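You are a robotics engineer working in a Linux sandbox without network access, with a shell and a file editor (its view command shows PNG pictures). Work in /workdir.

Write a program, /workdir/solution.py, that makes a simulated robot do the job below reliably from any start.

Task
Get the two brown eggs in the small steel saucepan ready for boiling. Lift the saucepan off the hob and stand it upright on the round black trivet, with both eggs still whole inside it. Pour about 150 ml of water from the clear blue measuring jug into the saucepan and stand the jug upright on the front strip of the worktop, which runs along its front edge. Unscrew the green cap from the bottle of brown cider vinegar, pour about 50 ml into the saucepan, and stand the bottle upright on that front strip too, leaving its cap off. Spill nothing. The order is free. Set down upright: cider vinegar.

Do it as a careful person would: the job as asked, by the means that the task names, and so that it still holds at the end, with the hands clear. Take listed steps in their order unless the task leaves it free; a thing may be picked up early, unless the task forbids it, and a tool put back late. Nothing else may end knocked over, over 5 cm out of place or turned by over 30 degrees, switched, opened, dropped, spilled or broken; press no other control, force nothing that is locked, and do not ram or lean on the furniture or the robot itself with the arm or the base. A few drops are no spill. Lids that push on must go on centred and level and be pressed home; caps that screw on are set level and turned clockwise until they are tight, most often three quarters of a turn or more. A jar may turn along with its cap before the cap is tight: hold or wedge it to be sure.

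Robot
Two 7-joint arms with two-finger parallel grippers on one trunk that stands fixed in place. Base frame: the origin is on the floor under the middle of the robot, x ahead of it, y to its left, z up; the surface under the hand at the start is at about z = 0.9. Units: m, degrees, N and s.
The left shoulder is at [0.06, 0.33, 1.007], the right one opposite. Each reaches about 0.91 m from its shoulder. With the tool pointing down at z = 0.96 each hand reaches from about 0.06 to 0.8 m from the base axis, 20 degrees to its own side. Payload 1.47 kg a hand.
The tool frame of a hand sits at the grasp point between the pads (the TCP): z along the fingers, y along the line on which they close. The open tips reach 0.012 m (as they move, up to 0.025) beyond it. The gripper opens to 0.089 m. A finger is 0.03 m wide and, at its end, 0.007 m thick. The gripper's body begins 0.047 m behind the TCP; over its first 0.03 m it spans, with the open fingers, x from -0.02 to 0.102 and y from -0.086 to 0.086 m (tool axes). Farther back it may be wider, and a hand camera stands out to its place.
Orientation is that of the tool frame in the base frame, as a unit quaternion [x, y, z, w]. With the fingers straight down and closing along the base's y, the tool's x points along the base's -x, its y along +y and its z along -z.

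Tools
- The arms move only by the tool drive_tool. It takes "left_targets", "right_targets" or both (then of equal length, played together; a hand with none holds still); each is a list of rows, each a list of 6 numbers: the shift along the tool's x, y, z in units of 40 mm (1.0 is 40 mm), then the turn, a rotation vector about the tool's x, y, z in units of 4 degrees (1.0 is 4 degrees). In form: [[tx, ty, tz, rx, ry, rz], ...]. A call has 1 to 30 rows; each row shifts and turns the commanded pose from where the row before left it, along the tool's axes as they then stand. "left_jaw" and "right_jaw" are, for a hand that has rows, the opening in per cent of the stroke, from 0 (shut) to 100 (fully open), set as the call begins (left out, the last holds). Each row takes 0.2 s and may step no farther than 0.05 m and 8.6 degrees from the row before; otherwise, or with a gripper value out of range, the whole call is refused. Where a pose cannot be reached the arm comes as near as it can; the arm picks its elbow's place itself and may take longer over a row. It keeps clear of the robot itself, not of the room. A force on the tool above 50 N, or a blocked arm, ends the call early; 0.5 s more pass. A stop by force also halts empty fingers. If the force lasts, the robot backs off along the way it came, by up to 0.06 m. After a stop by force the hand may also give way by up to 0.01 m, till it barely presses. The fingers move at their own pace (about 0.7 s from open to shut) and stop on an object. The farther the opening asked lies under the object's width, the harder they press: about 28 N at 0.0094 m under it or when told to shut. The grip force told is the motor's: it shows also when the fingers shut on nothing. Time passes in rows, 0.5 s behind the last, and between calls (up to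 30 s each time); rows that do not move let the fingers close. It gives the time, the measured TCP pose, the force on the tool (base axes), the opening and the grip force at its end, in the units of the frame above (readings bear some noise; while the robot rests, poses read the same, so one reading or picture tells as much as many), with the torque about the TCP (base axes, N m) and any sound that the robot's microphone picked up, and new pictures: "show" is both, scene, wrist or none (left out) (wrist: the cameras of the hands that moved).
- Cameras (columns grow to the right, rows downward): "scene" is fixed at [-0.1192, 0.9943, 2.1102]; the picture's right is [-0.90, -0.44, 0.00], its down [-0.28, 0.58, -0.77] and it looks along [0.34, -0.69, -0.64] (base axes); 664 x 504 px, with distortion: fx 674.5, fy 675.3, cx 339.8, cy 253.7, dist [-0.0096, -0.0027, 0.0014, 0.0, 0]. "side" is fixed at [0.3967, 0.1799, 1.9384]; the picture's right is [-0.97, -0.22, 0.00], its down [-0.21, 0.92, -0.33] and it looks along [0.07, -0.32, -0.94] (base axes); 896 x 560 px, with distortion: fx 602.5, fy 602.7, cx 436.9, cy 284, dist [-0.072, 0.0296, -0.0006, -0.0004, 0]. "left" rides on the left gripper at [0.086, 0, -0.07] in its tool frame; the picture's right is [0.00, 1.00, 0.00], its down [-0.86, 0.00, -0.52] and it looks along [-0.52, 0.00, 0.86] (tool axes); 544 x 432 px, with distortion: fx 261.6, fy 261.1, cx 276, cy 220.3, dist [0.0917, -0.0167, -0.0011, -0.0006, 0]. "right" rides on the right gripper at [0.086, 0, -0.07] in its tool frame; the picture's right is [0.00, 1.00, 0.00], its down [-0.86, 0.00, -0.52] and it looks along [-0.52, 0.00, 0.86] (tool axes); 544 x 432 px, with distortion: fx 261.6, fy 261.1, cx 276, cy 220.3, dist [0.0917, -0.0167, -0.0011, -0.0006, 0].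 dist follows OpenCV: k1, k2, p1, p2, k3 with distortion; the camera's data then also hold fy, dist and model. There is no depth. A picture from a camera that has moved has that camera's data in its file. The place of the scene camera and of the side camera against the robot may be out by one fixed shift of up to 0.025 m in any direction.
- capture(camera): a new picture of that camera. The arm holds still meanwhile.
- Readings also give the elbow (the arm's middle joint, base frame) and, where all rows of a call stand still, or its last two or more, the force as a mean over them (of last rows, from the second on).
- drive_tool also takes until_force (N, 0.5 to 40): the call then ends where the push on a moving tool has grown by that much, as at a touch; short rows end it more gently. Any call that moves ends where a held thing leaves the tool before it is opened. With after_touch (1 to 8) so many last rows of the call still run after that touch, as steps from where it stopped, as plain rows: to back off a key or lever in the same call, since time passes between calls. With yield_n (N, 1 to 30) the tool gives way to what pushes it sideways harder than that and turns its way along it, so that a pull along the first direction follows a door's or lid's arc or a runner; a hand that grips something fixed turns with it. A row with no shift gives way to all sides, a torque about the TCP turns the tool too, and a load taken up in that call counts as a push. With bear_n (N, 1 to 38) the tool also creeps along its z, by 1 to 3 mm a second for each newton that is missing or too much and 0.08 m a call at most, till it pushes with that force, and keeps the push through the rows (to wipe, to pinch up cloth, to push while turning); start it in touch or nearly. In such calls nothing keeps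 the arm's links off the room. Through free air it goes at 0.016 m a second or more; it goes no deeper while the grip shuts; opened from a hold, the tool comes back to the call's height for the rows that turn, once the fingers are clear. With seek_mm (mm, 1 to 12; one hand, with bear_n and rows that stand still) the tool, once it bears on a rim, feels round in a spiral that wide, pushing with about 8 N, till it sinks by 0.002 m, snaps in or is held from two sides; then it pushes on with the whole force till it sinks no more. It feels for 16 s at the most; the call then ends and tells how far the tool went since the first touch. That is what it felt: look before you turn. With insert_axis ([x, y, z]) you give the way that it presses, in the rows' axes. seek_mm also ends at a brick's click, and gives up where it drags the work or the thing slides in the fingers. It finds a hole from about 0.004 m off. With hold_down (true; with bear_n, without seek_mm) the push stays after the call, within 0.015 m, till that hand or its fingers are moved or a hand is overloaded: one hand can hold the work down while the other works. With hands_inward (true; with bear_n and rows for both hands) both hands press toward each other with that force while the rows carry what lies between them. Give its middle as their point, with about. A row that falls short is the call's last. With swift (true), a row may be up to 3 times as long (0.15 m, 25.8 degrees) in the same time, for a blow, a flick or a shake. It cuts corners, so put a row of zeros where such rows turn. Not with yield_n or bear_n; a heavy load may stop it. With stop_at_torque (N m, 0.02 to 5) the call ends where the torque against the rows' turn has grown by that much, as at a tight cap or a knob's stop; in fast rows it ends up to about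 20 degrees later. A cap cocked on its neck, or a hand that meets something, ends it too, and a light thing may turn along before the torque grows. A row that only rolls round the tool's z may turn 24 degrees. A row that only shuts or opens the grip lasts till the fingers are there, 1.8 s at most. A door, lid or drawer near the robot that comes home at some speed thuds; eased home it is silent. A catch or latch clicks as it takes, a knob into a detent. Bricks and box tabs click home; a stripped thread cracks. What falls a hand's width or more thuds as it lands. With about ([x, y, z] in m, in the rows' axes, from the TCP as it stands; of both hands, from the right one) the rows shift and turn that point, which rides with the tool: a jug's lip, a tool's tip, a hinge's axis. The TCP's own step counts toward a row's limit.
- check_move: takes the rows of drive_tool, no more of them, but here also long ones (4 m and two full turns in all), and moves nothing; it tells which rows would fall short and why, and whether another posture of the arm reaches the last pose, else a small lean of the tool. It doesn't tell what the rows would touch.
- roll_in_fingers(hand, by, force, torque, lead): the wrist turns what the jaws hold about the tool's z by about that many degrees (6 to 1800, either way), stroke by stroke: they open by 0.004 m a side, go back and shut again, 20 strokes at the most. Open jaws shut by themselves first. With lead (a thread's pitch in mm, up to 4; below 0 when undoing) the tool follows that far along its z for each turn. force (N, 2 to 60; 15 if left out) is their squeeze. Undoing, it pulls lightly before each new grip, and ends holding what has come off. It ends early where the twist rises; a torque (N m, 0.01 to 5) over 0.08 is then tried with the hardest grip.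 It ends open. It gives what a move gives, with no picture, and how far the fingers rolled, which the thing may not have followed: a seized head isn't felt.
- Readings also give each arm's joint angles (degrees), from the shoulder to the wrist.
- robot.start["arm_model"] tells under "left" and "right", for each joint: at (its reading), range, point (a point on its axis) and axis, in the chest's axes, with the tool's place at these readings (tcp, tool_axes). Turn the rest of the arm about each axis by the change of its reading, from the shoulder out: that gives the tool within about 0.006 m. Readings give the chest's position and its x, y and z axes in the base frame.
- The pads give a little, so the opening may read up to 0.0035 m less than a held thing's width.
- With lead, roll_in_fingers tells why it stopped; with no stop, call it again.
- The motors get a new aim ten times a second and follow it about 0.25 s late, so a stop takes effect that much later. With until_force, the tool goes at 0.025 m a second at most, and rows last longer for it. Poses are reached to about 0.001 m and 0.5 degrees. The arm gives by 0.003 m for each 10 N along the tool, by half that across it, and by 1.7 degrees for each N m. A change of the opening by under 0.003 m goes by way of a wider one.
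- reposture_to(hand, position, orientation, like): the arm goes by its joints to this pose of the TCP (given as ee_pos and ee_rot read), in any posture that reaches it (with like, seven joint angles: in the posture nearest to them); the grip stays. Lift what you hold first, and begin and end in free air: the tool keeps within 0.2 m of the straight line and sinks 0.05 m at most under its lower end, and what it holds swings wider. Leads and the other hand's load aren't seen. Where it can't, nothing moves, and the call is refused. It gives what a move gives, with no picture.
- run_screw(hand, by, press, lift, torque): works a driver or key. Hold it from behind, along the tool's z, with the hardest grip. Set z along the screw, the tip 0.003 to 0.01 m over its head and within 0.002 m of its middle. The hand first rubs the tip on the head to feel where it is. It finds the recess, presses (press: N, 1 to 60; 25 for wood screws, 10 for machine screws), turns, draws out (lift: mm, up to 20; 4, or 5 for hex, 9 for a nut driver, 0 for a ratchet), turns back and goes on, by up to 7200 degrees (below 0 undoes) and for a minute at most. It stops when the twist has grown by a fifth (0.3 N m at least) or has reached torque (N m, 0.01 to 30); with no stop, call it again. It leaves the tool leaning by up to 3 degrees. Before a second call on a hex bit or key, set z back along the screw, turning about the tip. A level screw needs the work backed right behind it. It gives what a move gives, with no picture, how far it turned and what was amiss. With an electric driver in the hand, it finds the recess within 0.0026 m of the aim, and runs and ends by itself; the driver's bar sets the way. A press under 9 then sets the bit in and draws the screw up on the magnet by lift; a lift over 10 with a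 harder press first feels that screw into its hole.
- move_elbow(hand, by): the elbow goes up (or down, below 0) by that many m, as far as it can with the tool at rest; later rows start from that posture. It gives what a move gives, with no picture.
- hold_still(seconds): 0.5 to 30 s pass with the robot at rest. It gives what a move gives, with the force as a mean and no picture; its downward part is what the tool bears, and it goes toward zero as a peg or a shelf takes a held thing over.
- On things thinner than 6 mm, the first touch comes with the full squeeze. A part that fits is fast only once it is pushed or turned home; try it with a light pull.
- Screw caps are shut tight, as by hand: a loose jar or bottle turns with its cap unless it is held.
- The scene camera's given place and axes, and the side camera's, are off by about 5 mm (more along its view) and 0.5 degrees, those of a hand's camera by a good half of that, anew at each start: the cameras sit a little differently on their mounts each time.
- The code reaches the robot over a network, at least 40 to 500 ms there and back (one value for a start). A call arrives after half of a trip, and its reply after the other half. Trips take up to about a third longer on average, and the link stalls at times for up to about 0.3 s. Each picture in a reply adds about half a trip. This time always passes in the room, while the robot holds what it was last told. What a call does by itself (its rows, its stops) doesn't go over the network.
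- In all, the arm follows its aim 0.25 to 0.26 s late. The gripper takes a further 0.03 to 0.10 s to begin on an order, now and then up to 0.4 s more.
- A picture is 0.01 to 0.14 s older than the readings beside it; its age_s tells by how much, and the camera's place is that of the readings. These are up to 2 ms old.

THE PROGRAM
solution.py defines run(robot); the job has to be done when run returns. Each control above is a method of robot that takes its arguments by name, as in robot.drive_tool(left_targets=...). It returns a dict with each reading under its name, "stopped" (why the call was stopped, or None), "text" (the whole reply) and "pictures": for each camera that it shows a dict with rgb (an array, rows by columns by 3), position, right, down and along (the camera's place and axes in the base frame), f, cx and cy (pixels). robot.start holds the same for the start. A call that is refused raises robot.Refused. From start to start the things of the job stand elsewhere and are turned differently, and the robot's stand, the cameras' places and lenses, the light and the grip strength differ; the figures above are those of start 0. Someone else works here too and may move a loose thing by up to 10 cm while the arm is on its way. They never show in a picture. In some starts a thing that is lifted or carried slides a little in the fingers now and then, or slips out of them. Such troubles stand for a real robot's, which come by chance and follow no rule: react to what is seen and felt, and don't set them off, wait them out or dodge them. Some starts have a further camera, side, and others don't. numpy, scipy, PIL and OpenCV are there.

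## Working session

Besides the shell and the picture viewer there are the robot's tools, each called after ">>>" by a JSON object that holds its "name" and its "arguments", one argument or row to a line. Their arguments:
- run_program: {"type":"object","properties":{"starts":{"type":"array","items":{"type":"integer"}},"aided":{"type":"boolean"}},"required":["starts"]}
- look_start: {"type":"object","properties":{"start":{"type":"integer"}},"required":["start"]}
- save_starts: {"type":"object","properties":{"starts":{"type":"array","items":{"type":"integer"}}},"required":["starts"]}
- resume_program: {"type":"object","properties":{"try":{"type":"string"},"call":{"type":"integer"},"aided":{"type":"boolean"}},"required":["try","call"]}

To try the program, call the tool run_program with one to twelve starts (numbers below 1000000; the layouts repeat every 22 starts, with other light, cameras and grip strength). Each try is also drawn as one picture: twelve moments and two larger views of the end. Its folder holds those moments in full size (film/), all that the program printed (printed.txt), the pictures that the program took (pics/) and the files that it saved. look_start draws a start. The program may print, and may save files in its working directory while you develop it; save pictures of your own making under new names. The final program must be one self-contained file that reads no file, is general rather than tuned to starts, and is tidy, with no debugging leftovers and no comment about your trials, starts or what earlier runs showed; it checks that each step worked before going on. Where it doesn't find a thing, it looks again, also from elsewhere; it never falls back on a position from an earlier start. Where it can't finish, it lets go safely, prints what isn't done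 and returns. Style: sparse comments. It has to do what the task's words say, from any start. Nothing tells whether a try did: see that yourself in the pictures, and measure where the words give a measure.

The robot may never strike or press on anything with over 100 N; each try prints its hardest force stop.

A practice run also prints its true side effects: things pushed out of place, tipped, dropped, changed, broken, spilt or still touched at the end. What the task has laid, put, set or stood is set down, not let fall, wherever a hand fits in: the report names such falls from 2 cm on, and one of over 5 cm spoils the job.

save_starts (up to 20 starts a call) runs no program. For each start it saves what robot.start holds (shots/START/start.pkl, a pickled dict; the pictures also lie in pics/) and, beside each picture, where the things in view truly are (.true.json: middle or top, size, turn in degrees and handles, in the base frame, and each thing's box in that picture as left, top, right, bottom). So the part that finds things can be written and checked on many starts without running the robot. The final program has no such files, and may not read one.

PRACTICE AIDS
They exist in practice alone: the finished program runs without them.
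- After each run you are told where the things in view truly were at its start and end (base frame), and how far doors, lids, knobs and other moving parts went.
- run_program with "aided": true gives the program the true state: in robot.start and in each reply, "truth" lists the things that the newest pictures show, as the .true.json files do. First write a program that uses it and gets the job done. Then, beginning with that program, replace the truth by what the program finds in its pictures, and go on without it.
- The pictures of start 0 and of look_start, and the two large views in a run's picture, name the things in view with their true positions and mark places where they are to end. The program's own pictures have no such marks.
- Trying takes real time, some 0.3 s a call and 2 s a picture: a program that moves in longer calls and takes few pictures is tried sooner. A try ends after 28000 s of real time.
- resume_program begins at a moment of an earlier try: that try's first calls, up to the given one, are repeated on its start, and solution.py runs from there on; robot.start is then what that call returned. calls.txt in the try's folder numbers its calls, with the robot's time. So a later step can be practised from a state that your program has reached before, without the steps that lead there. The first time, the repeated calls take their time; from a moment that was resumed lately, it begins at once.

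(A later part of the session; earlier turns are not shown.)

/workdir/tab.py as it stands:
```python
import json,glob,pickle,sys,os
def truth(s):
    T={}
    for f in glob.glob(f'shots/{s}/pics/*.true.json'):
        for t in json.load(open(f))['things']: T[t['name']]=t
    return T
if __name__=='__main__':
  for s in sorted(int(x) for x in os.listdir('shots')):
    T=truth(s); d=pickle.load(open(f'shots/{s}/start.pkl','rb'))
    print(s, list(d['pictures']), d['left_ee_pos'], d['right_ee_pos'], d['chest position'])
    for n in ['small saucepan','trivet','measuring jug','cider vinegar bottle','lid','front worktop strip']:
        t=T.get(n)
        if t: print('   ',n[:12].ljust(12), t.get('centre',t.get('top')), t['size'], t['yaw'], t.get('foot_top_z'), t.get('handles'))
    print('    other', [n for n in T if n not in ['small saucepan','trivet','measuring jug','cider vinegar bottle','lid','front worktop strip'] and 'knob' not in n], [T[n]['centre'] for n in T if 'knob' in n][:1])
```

```bash
cd /workdir; cat > t4.py <<'E'
from tab import *
import numpy as np
for s in range(22):
    T=truth(s)
    if len([n for n in ['small saucepan','trivet','measuring jug','cider vinegar bottle','front worktop strip'] if n in T])<5: T={**truth(s+22 if s+22<40 else s),**T}
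    g=lambda n:(np.round(T[n].get('centre',T[n].get('top'))[:2],3).tolist(),T[n]['yaw']) if n in T else None
    d=pickle.load(open(f'shots/{s}/start.pkl','rb'))
    print(s,'strip',g('front worktop strip')[0],'pan',g('small saucepan'),'triv',g('trivet') and g('trivet')[0],'jug',g('measuring jug'),'bot',g('cider vinegar bottle') and g('cider vinegar bottle')[0], 'side' in d['pictures'])
print(truth(0)['front worktop strip'], list(truth(0)))
d=pickle.load(open(f'shots/0/start.pkl','rb')); print({k:v for k,v in d.items() if k not in('pictures','text')}); print({k:v for k,v in d['pictures']['left'].items() if k!='rgb'})
E
python3 t4.py
```

```text
0 strip [0.385, -0.05] pan ([0.739, -0.094], -175.0) triv [0.405, -0.092] jug ([0.411, -0.405], -29.0) bot [0.402, 0.121] True
1 strip [0.435, 0.0] pan ([0.789, -0.045], -176.0) triv [0.484, -0.016] jug ([0.502, -0.299], -80.0) bot [0.454, 0.18] True
2 strip [0.485, -0.05] pan ([0.839, -0.094], -175.0) triv [0.434, -0.081] jug ([0.563, -0.317], 0.0) bot [0.496, 0.117] True
3 strip [0.485, 0.15] pan ([0.839, 0.105], -176.0) triv [0.458, 0.119] jug ([0.551, -0.128], -9.0) bot [0.533, 0.37] True
4 strip [0.485, 0.2] pan ([0.839, 0.155], -176.0) triv [0.515, 0.187] jug ([0.49, -0.139], -87.0) bot [0.552, 0.407] True
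5 strip [0.485, 0.15] pan ([0.839, 0.105], -176.0) triv [0.493, 0.017] jug ([0.518, -0.196], 92.0) bot [0.55, 0.296] True
6 strip [0.435, 0.1] pan ([0.789, 0.056], -175.0) triv [0.487, 0.043] jug ([0.462, -0.164], -164.0) bot [0.476, 0.259] True
7 strip [0.435, 0.15] pan ([0.789, 0.105], -176.0) triv [0.476, 0.106] jug ([0.455, -0.171], -47.0) bot [0.503, 0.324] True
8 strip [0.485, 0.2] pan ([0.839, 0.155], -176.0) triv [0.546, 0.2] jug ([0.486, -0.13], -63.0) bot [0.505, 0.414] True
9 strip [0.385, 0.15] pan ([0.739, 0.105], -176.0) triv [0.423, 0.144] jug ([0.424, -0.157], 132.0) bot [0.434, 0.357] True
10 strip [0.435, 0.0] pan ([0.789, -0.044], -175.0) triv [0.412, -0.073] jug ([0.493, -0.306], -158.0) bot [0.461, 0.155] True
11 strip [0.485, -0.05] pan ([0.839, -0.095], -176.0) triv [0.439, -0.045] jug ([0.523, -0.296], -166.0) bot [0.533, 0.138] True
12 strip [0.385, -0.15] pan ([0.738, -0.195], -176.0) triv [0.386, -0.099] jug ([0.402, -0.467], 52.0) bot [0.452, 0.067] True
13 strip [0.385, 0.15] pan ([0.739, 0.105], -176.0) triv [0.353, 0.156] jug ([0.401, -0.168], 10.0) bot [0.452, 0.332] True
14 strip [0.335, -0.1] pan ([0.689, -0.145], -176.0) triv [0.285, -0.149] jug ([0.374, -0.445], -113.0) bot [0.357, 0.062] True
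15 strip [0.385, -0.05] pan ([0.739, -0.094], -175.0) triv [0.361, -0.154] jug ([0.415, -0.403], 22.0) bot [0.443, 0.119] True
16 strip [0.485, 0.15] pan ([0.839, 0.105], -176.0) triv [0.438, 0.147] jug ([0.538, -0.133], -11.0) bot [0.552, 0.317] True
17 strip [0.485, 0.15] pan ([0.839, 0.105], -176.0) triv [0.542, 0.046] jug ([0.538, -0.196], 61.0) bot [0.508, 0.357] True
18 strip [0.485, 0.15] pan ([0.839, 0.105], -176.0) triv [0.452, 0.062] jug ([0.51, -0.195], -90.0) bot [0.497, 0.315] True
19 strip [0.335, -0.1] pan ([0.689, -0.145], -176.0) triv [0.364, -0.127] jug ([0.378, -0.436], -163.0) bot [0.398, 0.049] True
20 strip [0.485, 0.15] pan ([0.839, 0.105], -176.0) triv [0.549, 0.08] jug ([0.542, -0.142], -33.0) bot [0.554, 0.308] True
21 strip [0.435, 0.15] pan ([0.789, 0.105], -176.0) triv [0.439, 0.191] jug ([0.501, -0.167], 118.0) bot [0.465, 0.368] True
{'name': 'front worktop strip', 'top': [0.385, -0.05, 0.9], 'size': [2.2, 0.22], 'yaw': -90.0} ['small saucepan', 'trivet', 'measuring jug', 'front worktop strip', 'cider vinegar bottle', 'lid', 'back right burner knob', 'front right burner knob', 'middle burner knob', 'front left burner knob']
{'stopped': None, 'time': 0.0, 'left_ee_pos': [0.2973, 0.1196, 1.2904], 'left_ee_rot': [0.0, 1.0, 0.0, 0.0], 'left_wrist_force': [-0.6, 0.0, 0.5], 'left_ft_torque': [0.0, 0.02, -0.02], 'left_grip_width': 0.0887, 'left_finger_force': 0.0, 'left_joint angles': [42.0, -14.3, -0.3, 75.4, -0.1, 118.9, -138.3], 'left_elbow': [0.0472, 0.3467, 1.3049], 'right_ee_pos': [0.3447, -0.1856, 1.2441], 'right_ee_rot': [0.0, 1.0, 0.0, 0.0], 'right_wrist_force': [0.2, 0.1, 0.1], 'right_ft_torque': [0.04, -0.02, 0.01], 'right_grip_width': 0.0889, 'right_finger_force': 0.0, 'right_joint angles': [72.8, -24.8, -28.8, 89.5, -12.6, 112.0, -138.5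], 'right_elbow': [0.061, -0.4133, 1.2952], 'chest position': [0.0001, -0.0001, 1.0068], 'chest axes': [[1.0, 0.0, 0.0], [0.0, 1.0, 0.0], [0.0, 0.0, 1.0]], 'arm_model': {'left': {'at': [41.99, -14.28, -0.28, 75.4, -0.1, 118.88, -138.32], 'range': [[-175.0, 175.0], [-116.0, 118.0], [-175.0, 175.0], [-3.0, 181.0], [-175.0, 175.0], [-95.0, 178.0], [-175.0, 175.0]], 'point': [[0.06, 0.33, 0.0], [0.06, 0.33, 0.0], [0.0063, 0.3784, 0.2839], [0.0443, 0.3445, 0.2969], [0.2404, 0.17, 0.5302], [0.2404, 0.17, 0.5302], [0.2972, 0.1195, 0.4332]], 'axis': [[0.0, 0.0, -1.0], [0.669, 0.7433, 0.0], [0.1834, -0.165, -0.9691], [0.6655, 0.7464, -0.0012], [-0.654, 0.5823, -0.4829], [0.6649, 0.747, 0.0003], [-0.0002, -0.0002, 1.0]], 'slides': [False, False, False, False, False, False, False], 'tcp': [0.2972, 0.1196, 0.2834], 'tool_axes': [[-1.0, -0.0001, -0.0002], [-0.0001, 1.0, 0.0002], [0.0002, 0.0002, -1.0]]}, 'right': {'at': [72.84, -24.77, -28.81, 89.52, -12.58, 112.01, -138.48], 'range': [[-175.0, 175.0], [-116.0, 118.0], [-175.0, 175.0], [-3.0, 181.0], [-175.0, 175.0], [-95.0, 178.0], [-175.0, 175.0]], 'point': [[0.06, -0.33, 0.0], [0.06, -0.33, 0.0], [0.0238, -0.4473, 0.266], [0.0603, -0.4148, 0.2853], [0.288, -0.2358, 0.4838], [0.288, -0.2358, 0.4838], [0.3449, -0.1854, 0.3868]], 'axis': [[0.0, 0.0, 1.0], [-0.9555, 0.2951, 0.0], [-0.1236, -0.4003, 0.908], [-0.7081, 0.6767, 0.2019], [0.6942, 0.6146, 0.3748], [-0.6628, 0.7488, -0.0001], [0.0001, 0.0, -1.0]], 'slides': [False, False, False, False, False, False, False], 'tcp': [0.3449, -0.1854, 0.237], 'tool_axes': [[-1.0, 0.0, -0.0001], [0.0, 1.0, 0.0], [0.0001, 0.0, -1.0]]}}}
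{'position': array([0.2107, 0.1194, 1.3606]), 'right': array([ 5.e-04,  1.e+00, -9.e-04]), 'down': array([8.550e-01, 1.000e-04, 5.185e-01]), 'along': array([ 0.5185, -0.0011, -0.855 ]), 'f': 261.6, 'cx': 276.0, 'cy': 220.3, 'fy': 261.1, 'dist': array([ 0.0917, -0.0167, -0.0011, -0.0006,  0.    ]), 'model': 'radial', 'age_s': 0.115}
```

```bash
cd /workdir; grep -h -A1 STOP runs/00[45]*/printed.txt | cut -c1-260 | head -20; grep -B1 -A22 'come off' runs/005_start22/printed.txt | cut -c1-220 | head -50; cat kin.py
```

```text
STOP right stopped in row 4 (right hand): the force on the tool changed by as much as was asked; the commanded pose now lies on the row's line, as far along as the tool got
[-0.0002  0.0009  0.0048]
--
STOP right stopped in row 6 (right hand): the force on the tool changed by as much as was asked; the commanded pose now lies on the row's line, as far along as the tool got
[-0.0018 -0.0003 -0.001 ]
--
STOP right stopped in row 6 (right hand): the force on the tool changed by as much as was asked; the commanded pose now lies on the row's line, as far along as the tool got
[-0.0004  0.0004  0.0005]
--
STOP right stopped in row 6 (right hand): the force on the tool changed by as much as was asked; the commanded pose now lies on the row's line, as far along as the tool got
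capdown t 99.9 F [0.08, -0.35, 0.65] T [0.08, 0.04, -0.01] w 0.0312 27.9 | [0.451, -0.25, 0.918] 40.0 0 | err [-0.0005 -0.0001  0.0003] [ 0.2 -0.3  0.1] 276
--
STOP left stopped in row 7 (left hand): the force on the tool changed by as much as was asked; the commanded pose now lies on the row's line, as far along as the tool got
[-0.0058 -0.0096  0.0025]
--
STOP right stopped in row 6 (right hand): the force on the tool changed by as much as was asked; the commanded pose now lies on the row's line, as far along as the tool got
[-0.0004  0.0006 -0.001 ]
--
STOP right stopped in row 5 (right hand): the force on the tool changed by as much as was asked; the commanded pose now lies on the row's line, as far along as the tool got
[-0.0016 -0.0006 -0.0003]
strokes: 3
stopped: it has come off its thread and is still held 229
rolled t 83.2 F [0.08, -0.08, 0.06] T [-0.02, 0.01, 0.0] w 0.0312 28.0 | [0.401, 0.12, 1.135] 155.0 0 | err [-0.0001  0.      0.    ] [0. 0. 0.] 236
held t 85.1 F [-0.5, 0.75, 0.1] T [-0.01, 0.03, 0.01] w 0.064 27.9 | [0.4, 0.12, 1.017] -125.0 0 | err [-0.0019 -0.0009 -0.0002] [-0.2  0.3 -0. ] 241
up t 88.9 F [-0.1, -0.11, 0.12] T [0.0, 0.0, -0.01] w 0.0312 27.5 | [0.4, 0.12, 1.163] 155.0 0 | err [-0.0005 -0.0006 -0.0002] [0. 0. 0.] 253
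STOP right stopped in row 6 (right hand): the force on the tool changed by as much as was asked; the commanded pose now lies on the row's line, as far along as the tool got
capdown t 99.9 F [0.08, -0.35, 0.65] T [0.08, 0.04, -0.01] w 0.0312 27.9 | [0.451, -0.25, 0.918] 40.0 0 | err [-0.0005 -0.0001  0.0003] [ 0.2 -0.3  0.1] 276
capfree t 104.9 F [-0.09, 0.02, -0.02] T [-0.04, 0.0, -0.01] w 0.0488 0.1 | [0.451, -0.25, 0.909] 40.0 0 | err [-0.0003  0.0009 -0.0006] [ 0.2 -0.3  0.1] 286
lift t 115.6 F [0.04, -0.02, -7.33] T [-0.01, 0.02, 0.01] w 0.064 28.1 | [0.4, 0.121, 1.086] -125.0 0 | err [-0.0017 -0.0008 -0.0003] [-0.1  0.3  0. ] 299
52 t 127.2 F [-0.04, 0.02, -7.39] T [-0.05, 0.01, 0.02] w 0.064 27.5 | [0.465, 0.015, 1.064] -66.0 52 | err [-0.0012 -0.0008  0.0009] [-0.   0.2 -0.3] 315
60 t 131.9 F [-0.07, -0.02, -7.25] T [-0.02, 0.01, 0.02] w 0.064 28.1 | [0.469, 0.021, 1.052] -61.0 60 | err [-0.002  -0.0012  0.0002] [ 0.   0.3 -0.2] 321
60 t 136.7 F [-0.11, -0.08, -7.27] T [-0.05, 0.02, -0.01] w 0.064 27.9 | [0.469, 0.021, 1.052] -61.0 60 | err [-0.002  -0.0012  0.0002] [ 0.   0.3 -0.2] 326
66 t 141.2 F [-0.04, 0.07, -7.28] T [-0.03, -0.02, 0.0] w 0.064 28.2 | [0.471, 0.025, 1.043] -56.0 66 | err [-0.0017 -0.0014  0.0001] [-0.2  0.3 -0.3] 332
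66 t 146.1 F [-0.03, -0.09, -7.36] T [0.0, 0.02, -0.02] w 0.064 28.1 | [0.471, 0.025, 1.043] -56.0 66 | err [-0.0017 -0.0014  0.0001] [-0.2  0.3 -0.3] 338
70 t 151.1 F [-0.01, -0.03, -7.31] T [-0.06, 0.03, 0.0] w 0.064 27.8 | [0.472, 0.027, 1.036] -52.0 70 | err [-0.0018 -0.0009  0.0002] [-0.   0.4 -0.4] 345
70 t 156.0 F [0.0, -0.11, -7.39] T [-0.03, 0.04, 0.0] w 0.064 27.5 | [0.472, 0.027, 1.036] -52.0 70 | err [-0.0018 -0.0009  0.0002] [-0.   0.4 -0.4] 350
74 t 160.5 F [0.02, 0.08, -7.5] T [-0.07, 0.05, 0.0] w 0.064 27.9 | [0.472, 0.027, 1.036] -52.0 70 | err [-0.003  -0.0029  0.0055] [-0.7  0.4 -4.3] 355
74 t 165.3 F [0.04, -0.04, -7.31] T [-0.02, 0.03, -0.04] w 0.064 28.2 | [0.472, 0.027, 1.036] -52.0 70 | err [-0.003  -0.0029  0.0055] [-0.7  0.4 -4.3] 361
78 t 170.4 F [-0.06, 0.02, -7.45] T [-0.02, 0.03, -0.03] w 0.064 27.7 | [0.472, 0.027, 1.036] -52.0 70 | err [-0.0038 -0.0042  0.011 ] [-1.4  0.4 -8.3] 368
78 t 175.4 F [-0.01, -0.03, -7.26] T [-0.04, -0.01, 0.01] w 0.064 27.9 | [0.472, 0.027, 1.036] -52.0 70 | err [-0.0038 -0.0042  0.011 ] [-1.4  0.4 -8.3] 374
82 t 179.9 F [0.02, 0.03, -7.22] T [-0.01, 0.01, 0.03] w 0.064 28.4 | [0.473, 0.027, 1.038] -50.0 72 | err [-0.0036 -0.0043  0.0089] [ -1.8   0.4 -10. ] 383
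82 t 184.7 F [-0.11, -0.02, -7.45] T [-0.03, 0.04, -0.01] w 0.064 27.8 | [0.473, 0.027, 1.038] -50.0 72 | err [-0.0036 -0.0043  0.0089] [ -1.8   0.4 -10. ] 390
up t 195.4 F [-0.07, 0.01, -7.42] T [0.03, -0.03, 0.02] w 0.064 28.0 | [0.478, 0.036, 1.094] -79.0 10 | err [-0.0008  0.0009  0.0128] [ -1.7   0.2 -10.1] 419
off left 0.0056 10.3 ['time: 198.3', 'left_ee_pos: [0.402, 0.1225, 1.0654]']
import numpy as np, pickle
from scipy.spatial.transform import Rotation as Rot
class Kin:
    def __init__(s, m, chest=(0,0,1.007)):
        s.at=np.array(m['at']); s.rng=np.array(m['range']); s.pt=np.array(m['point'])+chest; s.ax=np.array(m['axis'])
        s.ax/=np.linalg.norm(s.ax,axis=1)[:,None]
        s.tcp=np.array(m['tcp'])+chest; s.R0=np.array(m['tool_axes']).T
    def fk(s,q):
        R=np.eye(3); t=np.zeros(3); P=[];A=[]
        for i in range(7):
            p=R@s.pt[i]+t; a=R@s.ax[i]; P.append(p);A.append(a)
            Q=Rot.from_rotvec(a*np.radians(q[i]-s.at[i])).as_matrix()
            R=Q@R; t=Q@(t-p)+p
        return R@s.tcp+t, R@s.R0, np.array(P), np.array(A)
    def ik(s,p,R,q0,n=60,pref=None,k=0.0):
        q=np.array(q0,float)
        for _ in range(n):
            x,Q,P,A=s.fk(q)
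            e=np.r_[p-x,0.3*Rot.from_matrix(R@Q.T).as_rotvec()]
            if np.linalg.norm(e)<2e-4 and pref is None: break
            J=np.vstack([np.cross(A,x-P).T,0.3*A.T])
            Ji=J.T@np.linalg.inv(J@J.T+1e-4*np.eye(6))
            dq=Ji@e
            if pref is not None: dq+= (np.eye(7)-Ji@J)@np.radians(pref-q)*k
            dq*=min(1,0.3/max(1e-9,abs(dq).max()))
            q=np.clip(q+np.degrees(dq),s.rng[:,0]+2,s.rng[:,1]-2)
        x,Q,P,A=s.fk(q)
        return q,np.linalg.norm(np.r_[p-x,0.3*Rot.from_matrix(R@Q.T).as_rotvec()])
if __name__=='__main__':
    np.set_printoptions(precision=3,suppress=True)
    d=pickle.load(open('shots/0/start.pkl','rb'))
    for h in ('left','right'):
        K=Kin(d['arm_model'][h])
        for s in (1,8,9):
            e=pickle.load(open(f'shots/{s}/start.pkl','rb'))
            print(h,e[h+'_joint angles'],K.fk(e[h+'_joint angles'])[0],e[h+'_ee_pos'])
        print(K.fk(np.zeros(7)))
```

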